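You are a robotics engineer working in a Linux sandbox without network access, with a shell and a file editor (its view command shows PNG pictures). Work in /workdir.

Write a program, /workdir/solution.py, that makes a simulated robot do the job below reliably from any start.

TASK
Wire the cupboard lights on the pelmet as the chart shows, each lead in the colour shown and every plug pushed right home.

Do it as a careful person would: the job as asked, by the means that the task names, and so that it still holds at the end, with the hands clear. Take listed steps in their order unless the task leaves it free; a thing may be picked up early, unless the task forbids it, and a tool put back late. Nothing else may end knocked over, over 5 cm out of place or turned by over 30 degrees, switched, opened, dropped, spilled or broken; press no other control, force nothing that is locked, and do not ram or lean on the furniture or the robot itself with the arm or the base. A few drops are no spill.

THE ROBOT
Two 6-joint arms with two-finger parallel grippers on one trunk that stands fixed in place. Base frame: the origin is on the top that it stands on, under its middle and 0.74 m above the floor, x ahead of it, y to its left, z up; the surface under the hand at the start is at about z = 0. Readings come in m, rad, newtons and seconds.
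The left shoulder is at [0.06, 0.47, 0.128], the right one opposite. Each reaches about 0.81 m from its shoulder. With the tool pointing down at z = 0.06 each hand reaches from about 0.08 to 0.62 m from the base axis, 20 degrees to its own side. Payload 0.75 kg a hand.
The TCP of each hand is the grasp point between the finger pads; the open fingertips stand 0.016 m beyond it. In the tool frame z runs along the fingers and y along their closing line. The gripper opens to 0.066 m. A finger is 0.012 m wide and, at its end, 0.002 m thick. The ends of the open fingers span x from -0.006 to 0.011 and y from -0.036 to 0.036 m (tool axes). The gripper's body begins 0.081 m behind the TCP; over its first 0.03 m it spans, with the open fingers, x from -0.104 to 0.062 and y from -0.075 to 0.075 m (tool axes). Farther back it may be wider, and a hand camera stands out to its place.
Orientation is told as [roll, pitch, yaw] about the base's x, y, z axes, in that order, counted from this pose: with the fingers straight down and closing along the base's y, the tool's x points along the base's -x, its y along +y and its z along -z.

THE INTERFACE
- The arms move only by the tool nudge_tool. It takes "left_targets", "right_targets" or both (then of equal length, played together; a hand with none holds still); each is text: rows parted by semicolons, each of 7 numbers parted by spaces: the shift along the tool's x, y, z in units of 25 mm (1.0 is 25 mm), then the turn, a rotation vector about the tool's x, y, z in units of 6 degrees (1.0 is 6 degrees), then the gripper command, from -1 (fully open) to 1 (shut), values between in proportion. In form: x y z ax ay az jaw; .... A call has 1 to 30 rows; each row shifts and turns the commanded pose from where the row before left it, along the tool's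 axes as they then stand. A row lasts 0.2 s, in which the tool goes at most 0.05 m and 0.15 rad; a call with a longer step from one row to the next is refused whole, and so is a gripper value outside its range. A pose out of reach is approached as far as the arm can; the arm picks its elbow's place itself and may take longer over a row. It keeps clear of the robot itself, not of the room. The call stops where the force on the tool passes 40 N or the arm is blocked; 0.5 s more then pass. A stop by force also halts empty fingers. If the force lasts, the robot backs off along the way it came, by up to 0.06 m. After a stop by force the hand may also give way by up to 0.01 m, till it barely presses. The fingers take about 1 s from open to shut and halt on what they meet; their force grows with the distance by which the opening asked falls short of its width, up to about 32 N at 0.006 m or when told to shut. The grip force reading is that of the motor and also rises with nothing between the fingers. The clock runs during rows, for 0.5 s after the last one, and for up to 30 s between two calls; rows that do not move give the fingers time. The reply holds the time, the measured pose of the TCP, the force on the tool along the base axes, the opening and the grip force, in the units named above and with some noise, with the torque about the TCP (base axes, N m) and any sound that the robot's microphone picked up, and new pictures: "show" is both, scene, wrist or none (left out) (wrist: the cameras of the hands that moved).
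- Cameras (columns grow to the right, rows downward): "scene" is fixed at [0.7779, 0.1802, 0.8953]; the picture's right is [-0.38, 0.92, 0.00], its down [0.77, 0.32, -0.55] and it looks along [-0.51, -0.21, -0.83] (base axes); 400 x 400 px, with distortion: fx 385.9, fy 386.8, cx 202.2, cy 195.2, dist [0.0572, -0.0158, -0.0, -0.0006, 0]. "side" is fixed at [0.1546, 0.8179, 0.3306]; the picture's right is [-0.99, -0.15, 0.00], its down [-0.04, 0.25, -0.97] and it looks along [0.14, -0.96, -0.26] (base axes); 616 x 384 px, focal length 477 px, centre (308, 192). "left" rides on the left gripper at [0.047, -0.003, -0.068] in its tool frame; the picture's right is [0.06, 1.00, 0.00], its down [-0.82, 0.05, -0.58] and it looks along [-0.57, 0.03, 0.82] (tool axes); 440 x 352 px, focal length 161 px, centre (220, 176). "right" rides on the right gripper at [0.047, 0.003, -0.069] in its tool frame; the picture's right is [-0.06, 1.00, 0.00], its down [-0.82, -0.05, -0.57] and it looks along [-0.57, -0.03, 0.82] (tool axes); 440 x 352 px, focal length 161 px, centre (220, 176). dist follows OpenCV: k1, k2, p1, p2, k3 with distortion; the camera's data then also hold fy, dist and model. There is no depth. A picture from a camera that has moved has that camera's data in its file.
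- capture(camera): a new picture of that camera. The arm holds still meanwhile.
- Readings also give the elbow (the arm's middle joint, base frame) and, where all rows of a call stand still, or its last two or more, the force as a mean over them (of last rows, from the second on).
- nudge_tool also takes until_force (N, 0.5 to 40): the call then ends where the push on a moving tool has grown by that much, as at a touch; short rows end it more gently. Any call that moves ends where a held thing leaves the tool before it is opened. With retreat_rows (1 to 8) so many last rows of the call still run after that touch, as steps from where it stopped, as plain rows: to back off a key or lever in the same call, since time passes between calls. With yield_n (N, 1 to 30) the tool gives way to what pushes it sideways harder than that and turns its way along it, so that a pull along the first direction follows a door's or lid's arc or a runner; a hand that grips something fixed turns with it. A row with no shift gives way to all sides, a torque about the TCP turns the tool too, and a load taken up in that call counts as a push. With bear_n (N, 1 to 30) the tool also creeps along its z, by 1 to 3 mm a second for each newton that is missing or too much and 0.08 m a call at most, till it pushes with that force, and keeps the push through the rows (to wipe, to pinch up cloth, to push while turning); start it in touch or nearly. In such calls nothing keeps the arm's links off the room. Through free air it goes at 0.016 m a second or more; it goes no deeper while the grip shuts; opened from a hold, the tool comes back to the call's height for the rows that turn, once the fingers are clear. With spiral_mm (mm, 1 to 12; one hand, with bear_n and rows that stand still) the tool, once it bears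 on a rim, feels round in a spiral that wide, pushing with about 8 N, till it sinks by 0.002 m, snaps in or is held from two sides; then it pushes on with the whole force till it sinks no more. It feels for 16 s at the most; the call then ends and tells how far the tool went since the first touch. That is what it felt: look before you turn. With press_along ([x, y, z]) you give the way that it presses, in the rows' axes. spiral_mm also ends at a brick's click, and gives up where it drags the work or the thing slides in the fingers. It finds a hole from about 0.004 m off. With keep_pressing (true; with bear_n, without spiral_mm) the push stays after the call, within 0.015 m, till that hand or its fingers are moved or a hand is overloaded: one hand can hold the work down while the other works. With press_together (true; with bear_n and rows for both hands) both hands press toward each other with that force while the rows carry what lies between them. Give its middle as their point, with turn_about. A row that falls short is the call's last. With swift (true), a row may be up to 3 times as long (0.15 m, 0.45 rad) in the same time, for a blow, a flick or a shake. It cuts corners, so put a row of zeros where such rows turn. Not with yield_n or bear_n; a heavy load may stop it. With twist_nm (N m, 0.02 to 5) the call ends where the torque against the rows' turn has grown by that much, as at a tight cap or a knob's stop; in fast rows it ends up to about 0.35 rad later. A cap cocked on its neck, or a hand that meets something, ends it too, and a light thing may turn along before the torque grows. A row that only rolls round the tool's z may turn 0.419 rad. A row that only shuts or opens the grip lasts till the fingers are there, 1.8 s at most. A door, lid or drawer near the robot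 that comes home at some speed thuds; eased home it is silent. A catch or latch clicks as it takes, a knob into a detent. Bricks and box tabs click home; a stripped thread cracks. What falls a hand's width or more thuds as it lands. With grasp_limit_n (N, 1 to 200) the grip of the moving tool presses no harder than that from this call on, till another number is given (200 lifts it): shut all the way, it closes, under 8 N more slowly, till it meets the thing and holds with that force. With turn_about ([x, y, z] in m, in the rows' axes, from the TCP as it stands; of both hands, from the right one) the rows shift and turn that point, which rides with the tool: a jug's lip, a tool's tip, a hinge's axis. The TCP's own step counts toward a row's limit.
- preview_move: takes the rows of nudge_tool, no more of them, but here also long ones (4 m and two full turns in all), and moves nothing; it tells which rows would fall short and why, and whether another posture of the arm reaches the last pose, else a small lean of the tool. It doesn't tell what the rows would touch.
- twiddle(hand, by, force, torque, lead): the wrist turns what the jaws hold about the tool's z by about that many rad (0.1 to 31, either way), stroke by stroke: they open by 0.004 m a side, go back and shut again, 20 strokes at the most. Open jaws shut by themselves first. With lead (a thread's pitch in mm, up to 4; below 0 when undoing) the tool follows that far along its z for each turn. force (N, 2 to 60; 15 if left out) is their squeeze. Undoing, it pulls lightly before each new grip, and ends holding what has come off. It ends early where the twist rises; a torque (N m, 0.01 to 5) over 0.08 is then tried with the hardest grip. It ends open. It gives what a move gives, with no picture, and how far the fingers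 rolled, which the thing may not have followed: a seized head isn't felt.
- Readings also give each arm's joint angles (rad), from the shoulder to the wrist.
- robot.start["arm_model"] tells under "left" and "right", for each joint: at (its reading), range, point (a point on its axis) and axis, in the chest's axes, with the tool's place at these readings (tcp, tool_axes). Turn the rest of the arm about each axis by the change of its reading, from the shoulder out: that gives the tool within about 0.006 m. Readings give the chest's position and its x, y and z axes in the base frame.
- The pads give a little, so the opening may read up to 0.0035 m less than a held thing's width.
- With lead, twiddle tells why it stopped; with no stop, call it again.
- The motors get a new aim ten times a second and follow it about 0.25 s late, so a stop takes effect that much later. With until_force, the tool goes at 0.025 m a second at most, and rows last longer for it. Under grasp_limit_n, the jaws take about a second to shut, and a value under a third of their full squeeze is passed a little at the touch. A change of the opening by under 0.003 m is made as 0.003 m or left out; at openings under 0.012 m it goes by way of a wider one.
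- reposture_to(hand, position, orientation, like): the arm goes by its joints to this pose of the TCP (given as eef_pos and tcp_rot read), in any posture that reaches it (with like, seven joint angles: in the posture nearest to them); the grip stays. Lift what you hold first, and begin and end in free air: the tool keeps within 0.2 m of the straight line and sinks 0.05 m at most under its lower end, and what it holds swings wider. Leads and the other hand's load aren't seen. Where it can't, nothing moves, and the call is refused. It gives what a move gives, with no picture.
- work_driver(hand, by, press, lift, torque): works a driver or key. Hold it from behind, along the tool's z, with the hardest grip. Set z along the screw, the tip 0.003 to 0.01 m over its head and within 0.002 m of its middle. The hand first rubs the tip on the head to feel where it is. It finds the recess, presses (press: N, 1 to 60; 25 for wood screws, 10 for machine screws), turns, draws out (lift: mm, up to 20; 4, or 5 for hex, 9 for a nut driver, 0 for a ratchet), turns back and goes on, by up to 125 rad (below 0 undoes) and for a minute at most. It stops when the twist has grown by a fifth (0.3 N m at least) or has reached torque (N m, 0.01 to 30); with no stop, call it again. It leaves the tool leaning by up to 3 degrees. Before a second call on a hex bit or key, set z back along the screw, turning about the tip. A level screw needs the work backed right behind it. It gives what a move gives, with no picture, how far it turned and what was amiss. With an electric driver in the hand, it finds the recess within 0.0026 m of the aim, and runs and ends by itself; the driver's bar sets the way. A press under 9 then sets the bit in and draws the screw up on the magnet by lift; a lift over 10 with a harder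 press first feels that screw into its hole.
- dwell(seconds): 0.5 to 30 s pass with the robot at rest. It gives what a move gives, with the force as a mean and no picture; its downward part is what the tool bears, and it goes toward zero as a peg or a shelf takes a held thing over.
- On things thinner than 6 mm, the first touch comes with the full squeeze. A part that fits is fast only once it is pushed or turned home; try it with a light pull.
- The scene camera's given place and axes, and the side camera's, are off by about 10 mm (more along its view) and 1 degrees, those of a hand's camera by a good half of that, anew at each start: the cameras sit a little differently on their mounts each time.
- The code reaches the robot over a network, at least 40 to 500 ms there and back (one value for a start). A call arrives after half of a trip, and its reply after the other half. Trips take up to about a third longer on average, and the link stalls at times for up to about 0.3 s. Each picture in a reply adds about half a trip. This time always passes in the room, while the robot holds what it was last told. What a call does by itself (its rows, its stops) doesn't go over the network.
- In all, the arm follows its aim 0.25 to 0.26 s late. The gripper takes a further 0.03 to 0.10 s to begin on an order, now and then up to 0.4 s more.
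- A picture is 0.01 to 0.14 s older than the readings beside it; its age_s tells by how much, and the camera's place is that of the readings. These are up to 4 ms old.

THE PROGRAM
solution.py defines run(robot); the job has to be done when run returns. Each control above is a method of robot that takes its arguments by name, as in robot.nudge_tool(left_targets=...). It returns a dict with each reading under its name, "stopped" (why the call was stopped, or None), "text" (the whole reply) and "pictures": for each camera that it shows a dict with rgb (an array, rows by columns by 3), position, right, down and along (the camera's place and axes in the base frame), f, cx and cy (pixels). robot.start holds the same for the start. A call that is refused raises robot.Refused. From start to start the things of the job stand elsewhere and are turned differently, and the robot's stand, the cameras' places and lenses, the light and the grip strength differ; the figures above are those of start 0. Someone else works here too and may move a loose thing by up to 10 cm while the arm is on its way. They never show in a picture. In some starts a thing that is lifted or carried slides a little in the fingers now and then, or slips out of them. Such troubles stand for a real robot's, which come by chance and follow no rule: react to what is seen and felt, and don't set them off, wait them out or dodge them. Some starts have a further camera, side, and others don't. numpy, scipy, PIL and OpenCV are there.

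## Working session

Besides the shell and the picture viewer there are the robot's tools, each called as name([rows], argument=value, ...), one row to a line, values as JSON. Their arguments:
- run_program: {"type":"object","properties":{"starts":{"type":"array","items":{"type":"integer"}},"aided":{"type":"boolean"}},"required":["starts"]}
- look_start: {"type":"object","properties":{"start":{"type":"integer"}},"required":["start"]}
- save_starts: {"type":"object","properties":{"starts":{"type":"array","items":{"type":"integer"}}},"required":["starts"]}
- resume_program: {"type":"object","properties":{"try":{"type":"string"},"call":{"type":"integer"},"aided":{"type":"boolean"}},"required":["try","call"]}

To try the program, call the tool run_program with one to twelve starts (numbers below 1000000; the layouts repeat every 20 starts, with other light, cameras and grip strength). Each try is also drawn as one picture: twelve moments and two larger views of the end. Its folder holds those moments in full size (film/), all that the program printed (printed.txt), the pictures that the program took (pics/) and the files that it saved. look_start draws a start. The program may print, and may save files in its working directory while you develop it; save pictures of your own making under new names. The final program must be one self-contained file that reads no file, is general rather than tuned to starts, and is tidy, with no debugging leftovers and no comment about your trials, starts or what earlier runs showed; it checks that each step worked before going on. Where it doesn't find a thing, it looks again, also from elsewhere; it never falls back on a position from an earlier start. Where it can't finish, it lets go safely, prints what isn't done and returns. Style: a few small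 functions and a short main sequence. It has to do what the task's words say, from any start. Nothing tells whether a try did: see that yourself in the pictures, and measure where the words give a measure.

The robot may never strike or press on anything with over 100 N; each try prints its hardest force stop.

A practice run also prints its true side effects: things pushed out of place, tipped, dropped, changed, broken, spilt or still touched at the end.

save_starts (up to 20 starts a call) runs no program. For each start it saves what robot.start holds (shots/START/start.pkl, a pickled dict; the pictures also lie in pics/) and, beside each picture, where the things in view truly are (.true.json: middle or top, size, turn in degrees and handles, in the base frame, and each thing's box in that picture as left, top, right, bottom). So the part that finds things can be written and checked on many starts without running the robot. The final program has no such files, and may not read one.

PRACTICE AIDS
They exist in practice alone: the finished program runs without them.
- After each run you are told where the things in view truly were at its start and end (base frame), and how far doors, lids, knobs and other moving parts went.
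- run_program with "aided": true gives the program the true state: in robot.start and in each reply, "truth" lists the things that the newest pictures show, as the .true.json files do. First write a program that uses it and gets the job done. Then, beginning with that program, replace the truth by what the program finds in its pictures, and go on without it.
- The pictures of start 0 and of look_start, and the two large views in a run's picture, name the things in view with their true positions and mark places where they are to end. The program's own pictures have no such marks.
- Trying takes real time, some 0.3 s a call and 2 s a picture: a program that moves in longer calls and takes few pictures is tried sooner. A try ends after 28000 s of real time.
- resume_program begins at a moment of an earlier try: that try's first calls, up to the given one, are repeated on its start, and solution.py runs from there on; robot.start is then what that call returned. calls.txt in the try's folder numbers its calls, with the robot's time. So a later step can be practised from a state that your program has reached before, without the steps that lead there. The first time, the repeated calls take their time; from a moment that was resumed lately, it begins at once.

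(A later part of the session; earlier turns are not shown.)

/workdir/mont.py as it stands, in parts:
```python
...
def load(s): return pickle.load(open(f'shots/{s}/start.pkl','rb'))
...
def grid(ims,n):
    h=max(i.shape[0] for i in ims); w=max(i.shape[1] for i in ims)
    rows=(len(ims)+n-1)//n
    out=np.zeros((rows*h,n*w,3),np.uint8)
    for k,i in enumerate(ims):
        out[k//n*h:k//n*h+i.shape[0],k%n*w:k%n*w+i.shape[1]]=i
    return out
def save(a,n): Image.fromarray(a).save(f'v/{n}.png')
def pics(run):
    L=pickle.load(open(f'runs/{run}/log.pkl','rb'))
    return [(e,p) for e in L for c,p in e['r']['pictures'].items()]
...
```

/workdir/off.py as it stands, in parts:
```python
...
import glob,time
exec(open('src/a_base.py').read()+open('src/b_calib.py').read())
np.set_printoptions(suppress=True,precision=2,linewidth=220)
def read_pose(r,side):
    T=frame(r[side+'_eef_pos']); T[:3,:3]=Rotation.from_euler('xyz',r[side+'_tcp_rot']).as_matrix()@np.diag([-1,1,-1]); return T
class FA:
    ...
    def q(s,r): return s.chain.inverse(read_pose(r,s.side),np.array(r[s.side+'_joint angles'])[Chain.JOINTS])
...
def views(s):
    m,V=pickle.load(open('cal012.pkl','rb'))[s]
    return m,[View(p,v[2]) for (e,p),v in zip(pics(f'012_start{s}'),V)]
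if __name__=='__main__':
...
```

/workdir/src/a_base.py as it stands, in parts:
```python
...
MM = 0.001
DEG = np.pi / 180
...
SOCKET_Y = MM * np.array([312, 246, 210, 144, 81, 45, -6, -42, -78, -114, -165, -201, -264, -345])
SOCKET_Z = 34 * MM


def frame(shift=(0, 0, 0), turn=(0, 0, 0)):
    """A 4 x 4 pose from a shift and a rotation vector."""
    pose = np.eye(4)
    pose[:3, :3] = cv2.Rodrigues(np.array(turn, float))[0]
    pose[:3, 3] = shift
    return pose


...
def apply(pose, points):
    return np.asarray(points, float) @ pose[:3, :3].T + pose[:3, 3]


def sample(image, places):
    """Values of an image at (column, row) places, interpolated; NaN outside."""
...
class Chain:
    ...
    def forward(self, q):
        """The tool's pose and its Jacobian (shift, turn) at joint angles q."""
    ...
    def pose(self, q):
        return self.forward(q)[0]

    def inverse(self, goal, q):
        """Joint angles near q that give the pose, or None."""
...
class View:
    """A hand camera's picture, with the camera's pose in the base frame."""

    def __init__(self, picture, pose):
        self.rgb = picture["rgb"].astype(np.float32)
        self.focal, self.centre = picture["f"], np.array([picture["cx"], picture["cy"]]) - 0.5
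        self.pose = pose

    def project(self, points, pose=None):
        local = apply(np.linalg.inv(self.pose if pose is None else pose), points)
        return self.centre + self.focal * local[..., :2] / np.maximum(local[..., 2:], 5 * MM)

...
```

View /workdir/v/a.png

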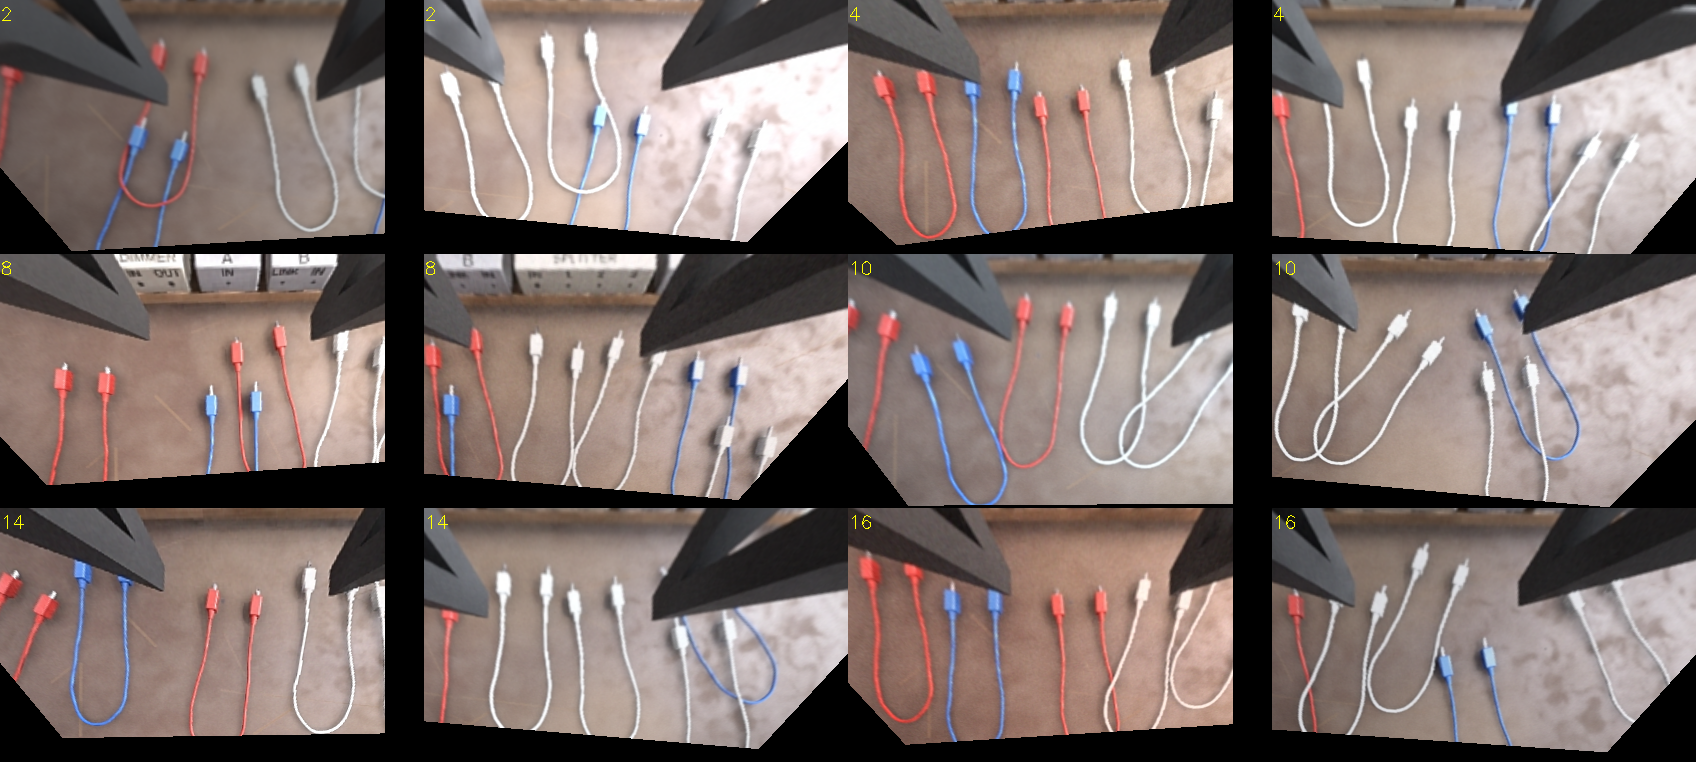

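```bash
cd /workdir && cat > t.py <<'E'
from off import *
rows=[]
for run in [f'012_start{s}' for s in range(0,20,2)]+[f'003_start{s}' for s in (0,1,5,7)]:
    S=load(int(run.split('start')[1])); A={k:FA(S,k) for k in ('left','right')}
    prev={k:(A[k].q(S),read_pose(S,k)) for k in A}
    for e in pickle.load(open(f'runs/{run}/log.pkl','rb')):
        a=A[e['side']]; q=a.q(e['r']); T=frame(e['p']); T[:3,:3]=e['R']; qc=a.chain.inverse(T,q)
        mv=[r for r in e['rows'] if np.any(r[:6])][-1]
        Tp=T@np.linalg.inv(frame(np.array(mv[:3])*0.025,np.array(mv[3:6])*6*DEG)); v=qc-a.chain.inverse(Tp,qc)
        P,J=a.chain.forward(q); w=P[:3,3]-0.2*P[:3,2]
        rows.append([run+e['side'][0],qc-q,v,q,J[2],np.hypot(w[0]-0.06,abs(w[1])-0.47)])
E=np.array([r[1] for r in rows])*1e3;V=np.array([r[2] for r in rows]);Jz=np.array([r[4] for r in rows]);names=np.array([r[0] for r in rows])
im=np.full((600,1500,3),255,np.uint8)
for j in range(6):
    ox,oy=j%3*500,j//3*300
    for t in range(-30,31,10): cv2.line(im,(ox,oy+150-t*4),(ox+490,oy+150-t*4),(0,0,0) if t==0 else (220,220,220))
    x=Jz[:,j] if j else V[:,0]*5
    for xx,e,v in zip(x,E[:,j],V[:,j]):
        if abs(v)>0.002: cv2.circle(im,(int(ox+250+xx*450),int(oy+150-e*4)),2,(255,0,0) if v>0 else (0,0,255),-1)
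    print(j,[(np.median(E[s*V[:,j]>0.002,j]).round(1),np.std(E[s*V[:,j]>0.002,j]).round(1)) for s in (1,-1)])
save(im,'a')
E
python t.py
```

```text
0 [(np.float64(2.2), np.float64(3.0)), (np.float64(-0.6), np.float64(3.7))]
1 [(np.float64(10.4), np.float64(4.2)), (np.float64(-5.4), np.float64(6.2))]
2 [(np.float64(2.1), np.float64(4.7)), (np.float64(-10.8), np.float64(6.4))]
3 [(np.float64(1.5), np.float64(10.6)), (np.float64(-2.8), np.float64(6.6))]
4 [(np.float64(6.1), np.float64(5.0)), (np.float64(-2.6), np.float64(4.3))]
5 [(np.float64(3.5), np.float64(6.0)), (np.float64(-1.3), np.float64(9.9))]
```

View /workdir/v/a.png

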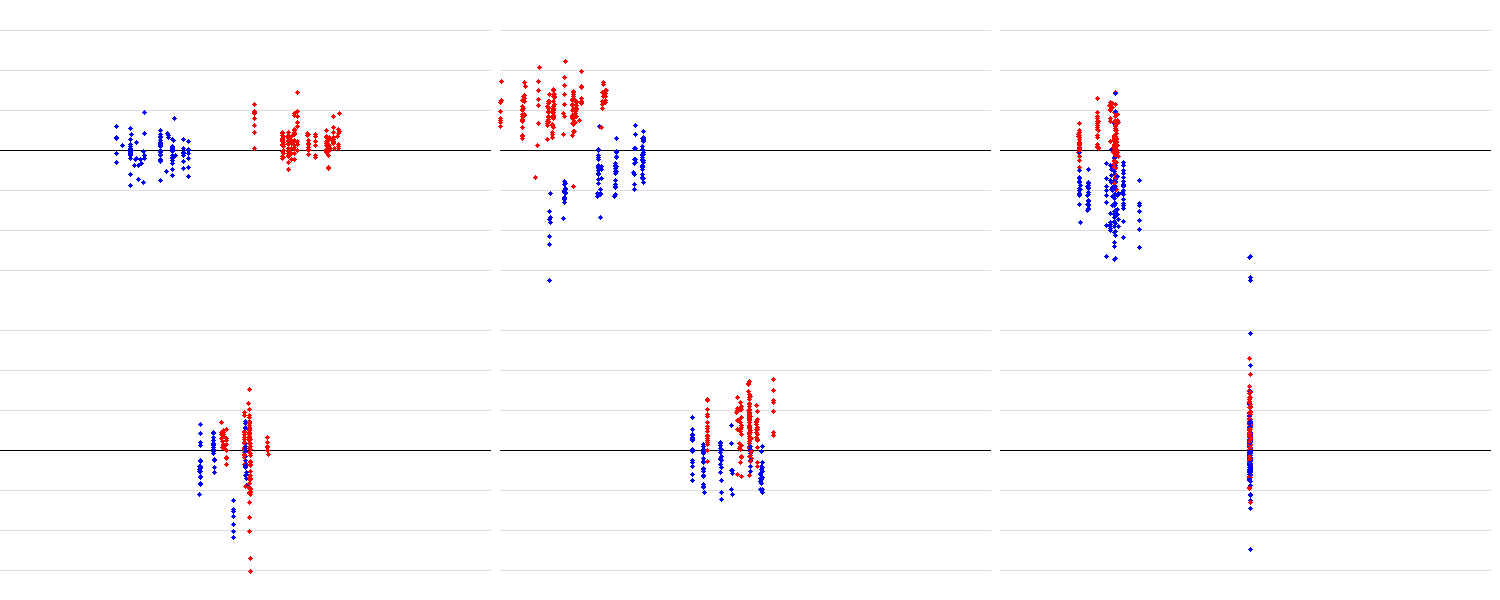

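```bash
cd /workdir && python - <<'E'
s=open('src/a_base.py').read()
s=s.replace('''    def __init__(self, picture, pose):
        self.rgb = picture["rgb"].astype(np.float32)
        self.focal, self.centre = picture["f"], np.array([picture["cx"], picture["cy"]]) - 0.5
        self.pose = pose
''','''    def __init__(self, picture, pose, hand=None, opening=0.066):
        self.rgb = picture["rgb"].astype(np.float32)
        self.focal, self.centre = picture["f"], np.array([picture["cx"], picture["cy"]]) - 0.5
        self.pose, self.hand, self.opening = pose, hand, opening
''')
s+='''
    def past_fingers(self):
        """An image that is 1 where the fingers leave the view free."""
        free = np.ones(self.rgb.shape[:2], np.float32)
        for side in (1, -1):
            corners = apply(self.hand, (FINGER + [0, self.opening / 2, 0]) * [1, side, 1])
            cv2.fillConvexPoly(free, cv2.convexHull(self.project(corners).astype(np.int32)), 0)
        return free
'''
s=s.replace('''SOCKET_Z = 34 * MM
''','''SOCKET_Z = 34 * MM
# Corners of a shape round a finger, in the tool frame with y from the pad.
FINGER = MM * np.array([[10, -1.5, 17], [-3, -1.5, 17], [-45, -1.5, -70], [-45, 50, -70], [35, 50, -60],
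                        [25, 45, -25]])
''')
open('src/a_base.py','w').write(s)
s=open('off.py').read()
s=s.replace("exec(open('src/a_base.py').read()+open('src/b_calib.py').read())","exec(''.join(open(f).read() for f in sorted(glob.glob('src/[a-d]_*.py'))))")
s=s.replace("    return m,[View(p,v[2]) for (e,p),v in zip(pics(f'012_start{s}'),V)]","""    S=load(s); A={k:FA(S,k) for k in ('left','right')}
    return m,[View(p,v[2],A[v[0]].chain.pose(v[1]+m[A[v[0]].slot:A[v[0]].slot+6])) for (e,p),v in zip(pics(f'012_start{s}'),V)]""")
open('off.py','w').write(s)
E
cat > src/c_map.py <<'E'


def tints(light):
    """How red, blue and white a change of log colour is."""
    r, g, b = np.moveaxis(light, -1, 0)
    red, blue = r - (g + b) / 2, b - r
    white = np.minimum(r, g) - 1.5 * np.maximum(red, 0) - 1.5 * np.maximum(blue - 0.3, 0)
    return {"red": np.tanh(2.2 * red), "blue": np.tanh(2.2 * (blue - 0.25 * np.clip(r, 0, 0.8))),
            "white": np.tanh(3 * white)}


class TableMap:
    """The table in front of the pelmet from above: for each colour, where it stands out."""
    CELL = 1.25 * MM
    CORNER = np.array([0.0, -0.62])

    def __init__(self, views, pelmet):
        xs, ys = np.arange(0, 0.53, self.CELL), np.arange(0, 1.24, self.CELL)
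        self.places = np.stack(np.broadcast_arrays(xs[None], ys[:, None]), -1) + self.CORNER
        points = np.dstack([self.places, np.full(self.places.shape[:2], 5 * MM)])
        before = apply(np.linalg.inv(pelmet), points)[..., 0] < -6 * MM
        total, weights, self.rgb = 0, 1e-9, 0
        for view in views:
            pixels = view.project(points)
            seen = (sample(view.past_fingers(), pixels) > 0.99) & before
            light = np.log(np.nan_to_num(sample(view.rgb, pixels)) + 8)
            light = light[tuple(ndimage.distance_transform_edt(~seen, False, False, True))]
            coarse = cv2.medianBlur(cv2.convertScaleAbs(light[::2, ::2], alpha=45), 23)
            ground = cv2.GaussianBlur(cv2.resize(coarse, light.shape[1::-1]) / 45, (0, 0), 4)
            rays = points - view.pose[:3, 3]
            weight = np.minimum(ndimage.distance_transform_edt(seen) / 12, 1) ** 2
            weight *= (0.25 / np.linalg.norm(rays, axis=-1)) ** 10
            weight /= np.exp(4 * (ground.mean(-1) - np.median(np.log(view.rgb + 8))))
            total, weights = total + weight[..., None] * (light - ground), weights + weight
            self.rgb = self.rgb + weight[..., None] * np.exp(light)
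        self.rgb = self.rgb / weights[..., None]
        self.seen = weights > 1e-6
        self.tint = {name: np.float32(value) for name, value in tints(total / weights[..., None]).items()}

    def at(self, image, places):
        return np.nan_to_num(sample(image, (places - self.CORNER) / self.CELL))

    def plugs(self, colour):
        """The plugs of a colour that lie on the table, as (x, y, heading, score)."""
        tint = cv2.GaussianBlur(self.tint[colour], (0, 0), 1)
        centres = self.places[cv2.GaussianBlur(tint, (0, 0), 3) > 0.15]
        best, heading = np.zeros(len(centres)), np.zeros(len(centres))
        for angle in np.arange(0, 360, 6) * DEG:
            axes = MM * np.array([[np.cos(angle), np.sin(angle)], [-np.sin(angle), np.cos(angle)]])

            def probe(alongs, acrosses):
                offsets = np.array([[(a, b) for a in alongs] for b in acrosses]) @ axes
                return self.at(tint, centres[:, None, None] + offsets)

            body = probe((-9, -3, 3, 9), (-4.2, 4.2)).reshape(-1, 8)
            flanks = np.maximum(probe((-8, 0, 8), (-13, 13)).mean(2), 0)
            front = np.maximum(probe((20, 25), (-5, 5)).mean(2), 0)
            tail = probe((-19, -24, -30, -36), (0,)).mean((1, 2))
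            neck = np.maximum(probe((-22, -28), (-7.5, 7.5)).mean(2), 0)
            ahead = np.maximum(probe((33, 39), (0,)).min((1, 2)), 0)
            score = (0.4 * body.min(1) + 0.4 * body.mean(1) + 0.3 * tail - 0.15 * ahead
                     - sum(0.2 * part.min(1) + 0.15 * part.mean(1) for part in (flanks, front, neck)))
            heading[score > best] = angle
            best = np.maximum(best, score)
        found = []
        for k in np.argsort(-best)[:np.sum(best > 0.2)]:
            if all(np.linalg.norm(centres[k] - other[:2]) > 17 * MM for other in found):
                found.append(np.r_[centres[k], heading[k], best[k]])
        return found
E
cat > t.py <<'E'
from off import *
ims=[]
for s in map(int,sys.argv[1:]):
    m,V=views(s); t=time.time()
    M=TableMap([V[k] for k in (6,7,14,15)],frame((m[0],m[1],0),(0,0,m[2]))); t1=time.time()-t
    im=np.clip(np.dstack([M.tint['red'],0*M.tint['red'],M.tint['blue']]),0,1)+np.clip(M.tint['white'],0,1)[...,None]
    im=np.ascontiguousarray((np.clip(im,0,1)*200+30*M.seen[...,None]).astype(np.uint8)); o=[]
    for c in ('red','blue','white'):
        P=M.plugs(c); o.append(np.array([p[3] for p in P]))
        for p in P:
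            u=(p[:2]-M.CORNER)/M.CELL; cv2.arrowedLine(im,u.astype(int),(u+25*np.array([np.cos(p[2]),np.sin(p[2])])).astype(int),(0,255,0),1)
    print(s,o,round(t1,1),round(time.time()-t,1))
    ims.append(np.ascontiguousarray(im.transpose(1,0,2)[::-1,::-1])[30:310,90:-90])
save(grid(ims,2),'a')
E
python t.py 0 2 4 6 8 10 12 14 16 18
```

```text
0 [array([], dtype=float64), array([], dtype=float64), array([], dtype=float64)] 0.6 0.6
2 [array([], dtype=float64), array([], dtype=float64), array([], dtype=float64)] 0.5 0.6
4 [array([], dtype=float64), array([], dtype=float64), array([], dtype=float64)] 0.5 0.5
6 [array([], dtype=float64), array([], dtype=float64), array([], dtype=float64)] 0.4 0.5
8 [array([], dtype=float64), array([], dtype=float64), array([], dtype=float64)] 0.4 0.5
10 [array([], dtype=float64), array([], dtype=float64), array([], dtype=float64)] 0.4 0.5
12 [array([], dtype=float64), array([], dtype=float64), array([], dtype=float64)] 0.5 0.5
14 [array([], dtype=float64), array([], dtype=float64), array([], dtype=float64)] 0.4 0.5
16 [array([], dtype=float64), array([], dtype=float64), array([], dtype=float64)] 0.5 0.5
18 [array([], dtype=float64), array([], dtype=float64), array([], dtype=float64)] 0.5 0.5
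```

View /workdir/v/a.png

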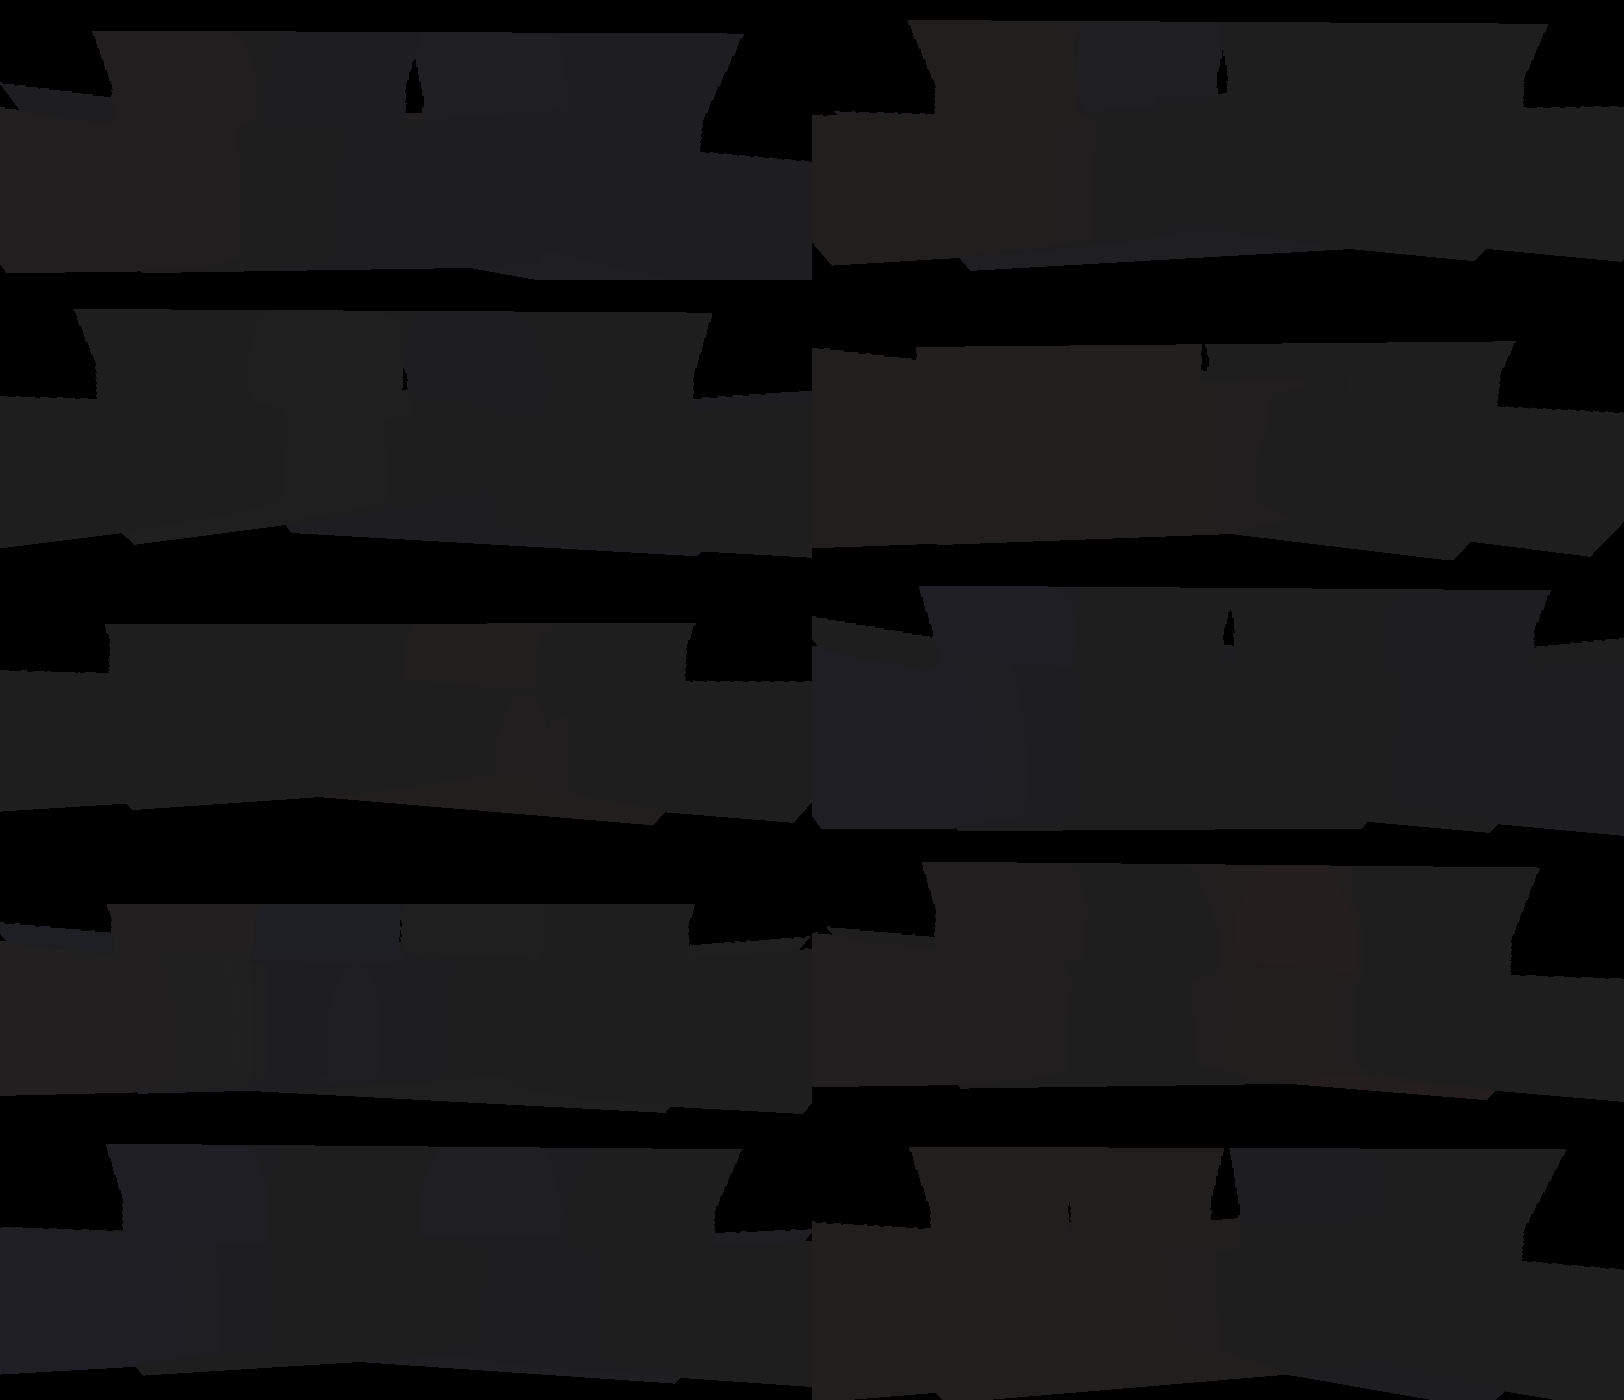

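```bash
cd /workdir && sed -i 's/distance_transform_edt(~seen, False, False, True)/distance_transform_edt(~seen, return_distances=False, return_indices=True)/' src/c_map.py && python t.py 0 2 4 6 8 10 12 14 16 18
```

```text
0 [array([0.84, 0.82, 0.79, 0.78, 0.74, 0.58, 0.39, 0.39, 0.39, 0.38, 0.37, 0.37, 0.36, 0.36, 0.35, 0.35, 0.35, 0.35, 0.34, 0.33, 0.33, 0.32, 0.3 , 0.3 , 0.3 , 0.3 , 0.3 , 0.29, 0.29, 0.28, 0.28, 0.28, 0.27, 0.27, 0.27,
       0.27, 0.26, 0.26, 0.26, 0.25, 0.25, 0.24, 0.24, 0.24, 0.23, 0.22, 0.22, 0.22]), array([0.95, 0.93, 0.84, 0.76, 0.73, 0.57, 0.56, 0.54, 0.54, 0.53, 0.51, 0.51, 0.49, 0.47, 0.47, 0.46, 0.46, 0.44, 0.43, 0.42, 0.42, 0.42, 0.41, 0.41, 0.4 , 0.39, 0.39, 0.38, 0.38, 0.37, 0.37, 0.37, 0.37, 0.37, 0.37,
       0.37, 0.37, 0.36, 0.35, 0.35, 0.35, 0.35, 0.33, 0.33, 0.33, 0.33, 0.31, 0.31, 0.3 , 0.3 , 0.29, 0.29, 0.29, 0.28, 0.28, 0.25, 0.21, 0.21]), array([0.84, 0.83, 0.81, 0.75, 0.47, 0.36, 0.35, 0.32, 0.3 , 0.29, 0.28, 0.28, 0.28, 0.28, 0.28, 0.27, 0.27, 0.27, 0.27, 0.26, 0.26, 0.26, 0.26, 0.25, 0.25, 0.25, 0.25, 0.25, 0.24, 0.24, 0.24, 0.24, 0.23, 0.23, 0.22,
       0.22, 0.21])] 0.6 3.7
2 [array([0.7 , 0.68, 0.58, 0.55, 0.52, 0.47, 0.47, 0.45, 0.45, 0.44, 0.41, 0.41, 0.41, 0.38, 0.37, 0.37, 0.37, 0.37, 0.36, 0.36, 0.35, 0.35, 0.34, 0.33, 0.32, 0.32, 0.3 , 0.3 , 0.3 , 0.3 , 0.29, 0.28, 0.28, 0.28, 0.27,
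       0.26, 0.25, 0.24, 0.24, 0.2 ]), array([0.98, 0.92, 0.74, 0.73, 0.6 , 0.56, 0.51, 0.49, 0.48, 0.48, 0.48, 0.46, 0.46, 0.41, 0.39, 0.38, 0.37, 0.36, 0.36, 0.35, 0.35, 0.34, 0.33, 0.33, 0.33, 0.33, 0.33, 0.32, 0.32, 0.32, 0.31, 0.3 , 0.29, 0.29, 0.29,
       0.25, 0.24, 0.24, 0.24, 0.23, 0.22, 0.2 ]), array([0.73, 0.67, 0.66, 0.59, 0.54, 0.43, 0.3 , 0.3 , 0.29, 0.26, 0.26, 0.26, 0.24, 0.22, 0.22, 0.21, 0.21, 0.21, 0.21, 0.2 , 0.2 , 0.2 ])] 0.5 2.7
4 [array([0.79, 0.79, 0.68, 0.67, 0.63, 0.4 , 0.38, 0.37, 0.37, 0.35, 0.35, 0.34, 0.34, 0.33, 0.33, 0.33, 0.31, 0.31, 0.31, 0.3 , 0.3 , 0.3 , 0.3 , 0.3 , 0.3 , 0.3 , 0.29, 0.29, 0.29, 0.29, 0.28, 0.28, 0.28, 0.27, 0.27,
       0.27, 0.27, 0.27, 0.26, 0.26, 0.25, 0.25, 0.24, 0.23, 0.21]), array([0.96, 0.94, 0.8 , 0.77, 0.69, 0.53, 0.49, 0.47, 0.46, 0.45, 0.43, 0.43, 0.42, 0.42, 0.41, 0.4 , 0.4 , 0.4 , 0.39, 0.39, 0.38, 0.38, 0.38, 0.37, 0.37, 0.36, 0.36, 0.35, 0.35, 0.35, 0.34, 0.34, 0.33, 0.33, 0.33,
       0.33, 0.33, 0.32, 0.32, 0.31, 0.31, 0.3 , 0.3 , 0.3 , 0.3 , 0.29, 0.27, 0.27, 0.26, 0.21]), array([0.87, 0.81, 0.79, 0.64, 0.64, 0.51, 0.44, 0.43, 0.38, 0.37, 0.34, 0.34, 0.32, 0.3 , 0.3 , 0.29, 0.29, 0.28, 0.28, 0.28, 0.27, 0.27, 0.27, 0.26, 0.26, 0.26, 0.26, 0.26, 0.25, 0.25, 0.25, 0.25, 0.24, 0.24, 0.23,
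       0.23, 0.23, 0.23, 0.23, 0.23, 0.23, 0.22, 0.22, 0.22, 0.21, 0.2 , 0.2 ])] 0.5 3.4
6 [array([0.88, 0.86, 0.83, 0.81, 0.72, 0.69, 0.57, 0.55, 0.47, 0.43, 0.42, 0.41, 0.37, 0.37, 0.36, 0.36, 0.36, 0.36, 0.35, 0.34, 0.33, 0.33, 0.33, 0.33, 0.32, 0.31, 0.31, 0.29, 0.29, 0.29, 0.28, 0.28, 0.27, 0.27, 0.25,
       0.25, 0.25, 0.24, 0.23]), array([1.01, 0.98, 0.9 , 0.84, 0.69, 0.66, 0.54, 0.53, 0.51, 0.49, 0.47, 0.46, 0.46, 0.45, 0.44, 0.44, 0.44, 0.43, 0.43, 0.42, 0.42, 0.42, 0.41, 0.39, 0.38, 0.38, 0.38, 0.38, 0.37, 0.37, 0.37, 0.36, 0.36, 0.36, 0.35,
       0.35, 0.35, 0.35, 0.35, 0.34, 0.34, 0.34, 0.34, 0.33, 0.33, 0.32, 0.32, 0.32, 0.31, 0.31, 0.3 , 0.3 , 0.3 , 0.29, 0.28, 0.25, 0.24, 0.23, 0.23, 0.21, 0.2 ]), array([0.76, 0.76, 0.73, 0.72, 0.3 , 0.28, 0.27, 0.25, 0.25, 0.25, 0.25, 0.25, 0.24, 0.22, 0.22, 0.21, 0.21, 0.2 , 0.2 , 0.2 ])] 0.5 3.3
8 [array([0.84, 0.82, 0.73, 0.7 , 0.64, 0.61, 0.54, 0.41, 0.4 , 0.38, 0.37, 0.37, 0.37, 0.37, 0.37, 0.36, 0.35, 0.35, 0.34, 0.34, 0.33, 0.33, 0.33, 0.32, 0.32, 0.31, 0.31, 0.3 , 0.3 , 0.29, 0.29, 0.29, 0.29, 0.28, 0.28,
       0.27, 0.27, 0.27, 0.27, 0.25, 0.25, 0.24, 0.24, 0.23, 0.22]), array([0.92, 0.91, 0.88, 0.75, 0.65, 0.61, 0.58, 0.57, 0.54, 0.51, 0.49, 0.48, 0.46, 0.45, 0.45, 0.45, 0.39, 0.39, 0.39, 0.38, 0.38, 0.37, 0.37, 0.37, 0.36, 0.36, 0.36, 0.34, 0.34, 0.34, 0.34, 0.33, 0.32, 0.32, 0.32,
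       0.31, 0.31, 0.31, 0.31, 0.3 , 0.29, 0.29, 0.28, 0.28, 0.28, 0.27, 0.26, 0.26, 0.25, 0.24, 0.21]), array([0.91, 0.87, 0.84, 0.81, 0.79, 0.67, 0.51, 0.47, 0.33, 0.33, 0.32, 0.32, 0.3 , 0.3 , 0.29, 0.28, 0.28, 0.28, 0.27, 0.27, 0.27, 0.27, 0.26, 0.25, 0.25, 0.24, 0.23, 0.23, 0.23, 0.23, 0.22, 0.22, 0.22, 0.22, 0.21,
       0.21, 0.2 , 0.2 , 0.2 , 0.2 ])] 0.5 3.5
10 [array([0.79, 0.79, 0.74, 0.71, 0.68, 0.46, 0.46, 0.46, 0.45, 0.44, 0.43, 0.41, 0.41, 0.4 , 0.38, 0.37, 0.37, 0.36, 0.36, 0.35, 0.34, 0.34, 0.34, 0.34, 0.33, 0.32, 0.32, 0.32, 0.32, 0.31, 0.31, 0.31, 0.31, 0.3 , 0.3 ,
       0.29, 0.29, 0.28, 0.27, 0.27, 0.27, 0.27, 0.27, 0.26, 0.25, 0.24, 0.24, 0.24, 0.24, 0.23, 0.23]), array([0.95, 0.95, 0.93, 0.77, 0.55, 0.53, 0.52, 0.5 , 0.49, 0.46, 0.43, 0.43, 0.42, 0.41, 0.41, 0.4 , 0.4 , 0.4 , 0.4 , 0.4 , 0.38, 0.38, 0.36, 0.36, 0.35, 0.35, 0.35, 0.34, 0.34, 0.34, 0.33, 0.33, 0.33, 0.32, 0.32,
       0.32, 0.32, 0.31, 0.31, 0.31, 0.31, 0.3 , 0.3 , 0.3 , 0.3 , 0.29, 0.26, 0.24, 0.23, 0.22]), array([0.89, 0.89, 0.88, 0.85, 0.83, 0.71, 0.36, 0.34, 0.34, 0.34, 0.33, 0.31, 0.3 , 0.3 , 0.3 , 0.3 , 0.3 , 0.29, 0.29, 0.28, 0.28, 0.28, 0.28, 0.28, 0.27, 0.27, 0.26, 0.26, 0.25, 0.25, 0.25, 0.25, 0.24, 0.24, 0.24,
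       0.23, 0.23, 0.23, 0.23, 0.23, 0.23, 0.22, 0.22, 0.22, 0.21, 0.21, 0.2 , 0.2 , 0.2 ])] 0.5 3.4
12 [array([0.89, 0.88, 0.8 , 0.78, 0.72, 0.67, 0.57, 0.51, 0.48, 0.43, 0.43, 0.37, 0.37, 0.36, 0.36, 0.36, 0.34, 0.34, 0.34, 0.34, 0.33, 0.33, 0.33, 0.33, 0.32, 0.32, 0.31, 0.3 , 0.3 , 0.29, 0.28, 0.27, 0.27, 0.27, 0.27,
       0.26, 0.24, 0.23]), array([0.97, 0.95, 0.91, 0.87, 0.7 , 0.5 , 0.48, 0.46, 0.45, 0.44, 0.42, 0.42, 0.42, 0.41, 0.4 , 0.39, 0.38, 0.37, 0.37, 0.37, 0.37, 0.36, 0.36, 0.35, 0.35, 0.35, 0.35, 0.34, 0.34, 0.33, 0.32, 0.32, 0.32, 0.31, 0.31,
       0.31, 0.29, 0.29, 0.26, 0.24, 0.22, 0.21, 0.21]), array([0.87, 0.86, 0.84, 0.82, 0.66, 0.41, 0.38, 0.34, 0.34, 0.31, 0.31, 0.29, 0.29, 0.28, 0.28, 0.28, 0.27, 0.26, 0.25, 0.25, 0.25, 0.24, 0.24, 0.24, 0.23, 0.23, 0.23, 0.22, 0.22, 0.22, 0.21, 0.21, 0.21, 0.2 ])] 0.5 2.6
14 [array([0.89, 0.75, 0.75, 0.75, 0.67, 0.55, 0.54, 0.49, 0.45, 0.43, 0.4 , 0.39, 0.38, 0.37, 0.37, 0.35, 0.35, 0.35, 0.34, 0.34, 0.34, 0.33, 0.33, 0.33, 0.33, 0.33, 0.33, 0.32, 0.32, 0.31, 0.31, 0.31, 0.31, 0.31, 0.31,
       0.31, 0.3 , 0.3 , 0.3 , 0.3 , 0.3 , 0.29, 0.29, 0.29, 0.28, 0.27, 0.26, 0.25, 0.24, 0.24, 0.23, 0.22, 0.21, 0.21]), array([0.97, 0.96, 0.89, 0.83, 0.72, 0.56, 0.55, 0.51, 0.5 , 0.47, 0.43, 0.43, 0.41, 0.41, 0.41, 0.41, 0.4 , 0.4 , 0.39, 0.39, 0.39, 0.38, 0.37, 0.37, 0.37, 0.36, 0.36, 0.36, 0.36, 0.35, 0.35, 0.35, 0.35, 0.34, 0.34,
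       0.34, 0.33, 0.32, 0.32, 0.32, 0.32, 0.31, 0.31, 0.31, 0.29, 0.29, 0.28, 0.26, 0.26, 0.25, 0.23, 0.21]), array([0.88, 0.83, 0.78, 0.77, 0.76, 0.68, 0.34, 0.31, 0.31, 0.28, 0.28, 0.28, 0.28, 0.27, 0.27, 0.26, 0.26, 0.26, 0.26, 0.25, 0.25, 0.24, 0.24, 0.24, 0.24, 0.24, 0.24, 0.23, 0.23, 0.23, 0.23, 0.22, 0.21, 0.21, 0.21,
       0.2 , 0.2 , 0.2 ])] 0.5 3.3
16 [array([0.84, 0.76, 0.75, 0.67, 0.45, 0.43, 0.4 , 0.39, 0.38, 0.38, 0.37, 0.37, 0.37, 0.36, 0.36, 0.36, 0.35, 0.34, 0.33, 0.33, 0.33, 0.33, 0.33, 0.32, 0.32, 0.32, 0.31, 0.31, 0.31, 0.31, 0.3 , 0.3 , 0.3 , 0.3 , 0.29,
       0.27, 0.26, 0.24, 0.24, 0.24, 0.24, 0.23, 0.22]), array([0.99, 0.95, 0.91, 0.9 , 0.76, 0.5 , 0.5 , 0.49, 0.49, 0.49, 0.47, 0.47, 0.45, 0.45, 0.45, 0.44, 0.44, 0.42, 0.42, 0.41, 0.41, 0.41, 0.39, 0.38, 0.38, 0.38, 0.38, 0.38, 0.37, 0.36, 0.36, 0.36, 0.34, 0.32, 0.32,
       0.31, 0.31, 0.31, 0.29, 0.28, 0.26, 0.26, 0.24]), array([0.94, 0.92, 0.83, 0.78, 0.72, 0.65, 0.64, 0.63, 0.38, 0.35, 0.35, 0.32, 0.32, 0.32, 0.32, 0.3 , 0.29, 0.29, 0.29, 0.29, 0.28, 0.28, 0.28, 0.27, 0.27, 0.27, 0.27, 0.26, 0.26, 0.26, 0.26, 0.25, 0.25, 0.24, 0.24,
       0.24, 0.23, 0.23, 0.23, 0.22, 0.22, 0.21, 0.21, 0.2 ])] 0.5 2.7
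18 [array([0.87, 0.8 , 0.78, 0.69, 0.61, 0.56, 0.45, 0.44, 0.44, 0.44, 0.4 , 0.4 , 0.4 , 0.39, 0.38, 0.38, 0.37, 0.37, 0.37, 0.37, 0.36, 0.36, 0.36, 0.33, 0.33, 0.33, 0.33, 0.31, 0.31, 0.31, 0.31, 0.31, 0.3 , 0.3 , 0.3 ,
       0.3 , 0.3 , 0.29, 0.29, 0.28, 0.28, 0.27, 0.27, 0.27, 0.27, 0.27, 0.27, 0.26, 0.26, 0.26, 0.26, 0.25, 0.23, 0.21]), array([1.01, 0.99, 0.92, 0.73, 0.73, 0.49, 0.47, 0.47, 0.46, 0.46, 0.45, 0.45, 0.44, 0.42, 0.42, 0.42, 0.42, 0.41, 0.4 , 0.39, 0.39, 0.39, 0.38, 0.38, 0.37, 0.37, 0.36, 0.35, 0.35, 0.34, 0.34, 0.34, 0.33, 0.33, 0.33,
       0.33, 0.32, 0.32, 0.32, 0.32, 0.31, 0.31, 0.31, 0.31, 0.29, 0.28, 0.27, 0.27, 0.25, 0.24, 0.23, 0.2 ]), array([0.9 , 0.87, 0.81, 0.77, 0.61, 0.33, 0.31, 0.31, 0.3 , 0.29, 0.29, 0.28, 0.28, 0.28, 0.28, 0.27, 0.27, 0.27, 0.25, 0.25, 0.25, 0.24, 0.24, 0.23, 0.23, 0.23, 0.23, 0.23, 0.23, 0.23, 0.23, 0.23, 0.22, 0.22, 0.22,
       0.22, 0.22, 0.21, 0.2 ])] 0.4 2.8
```

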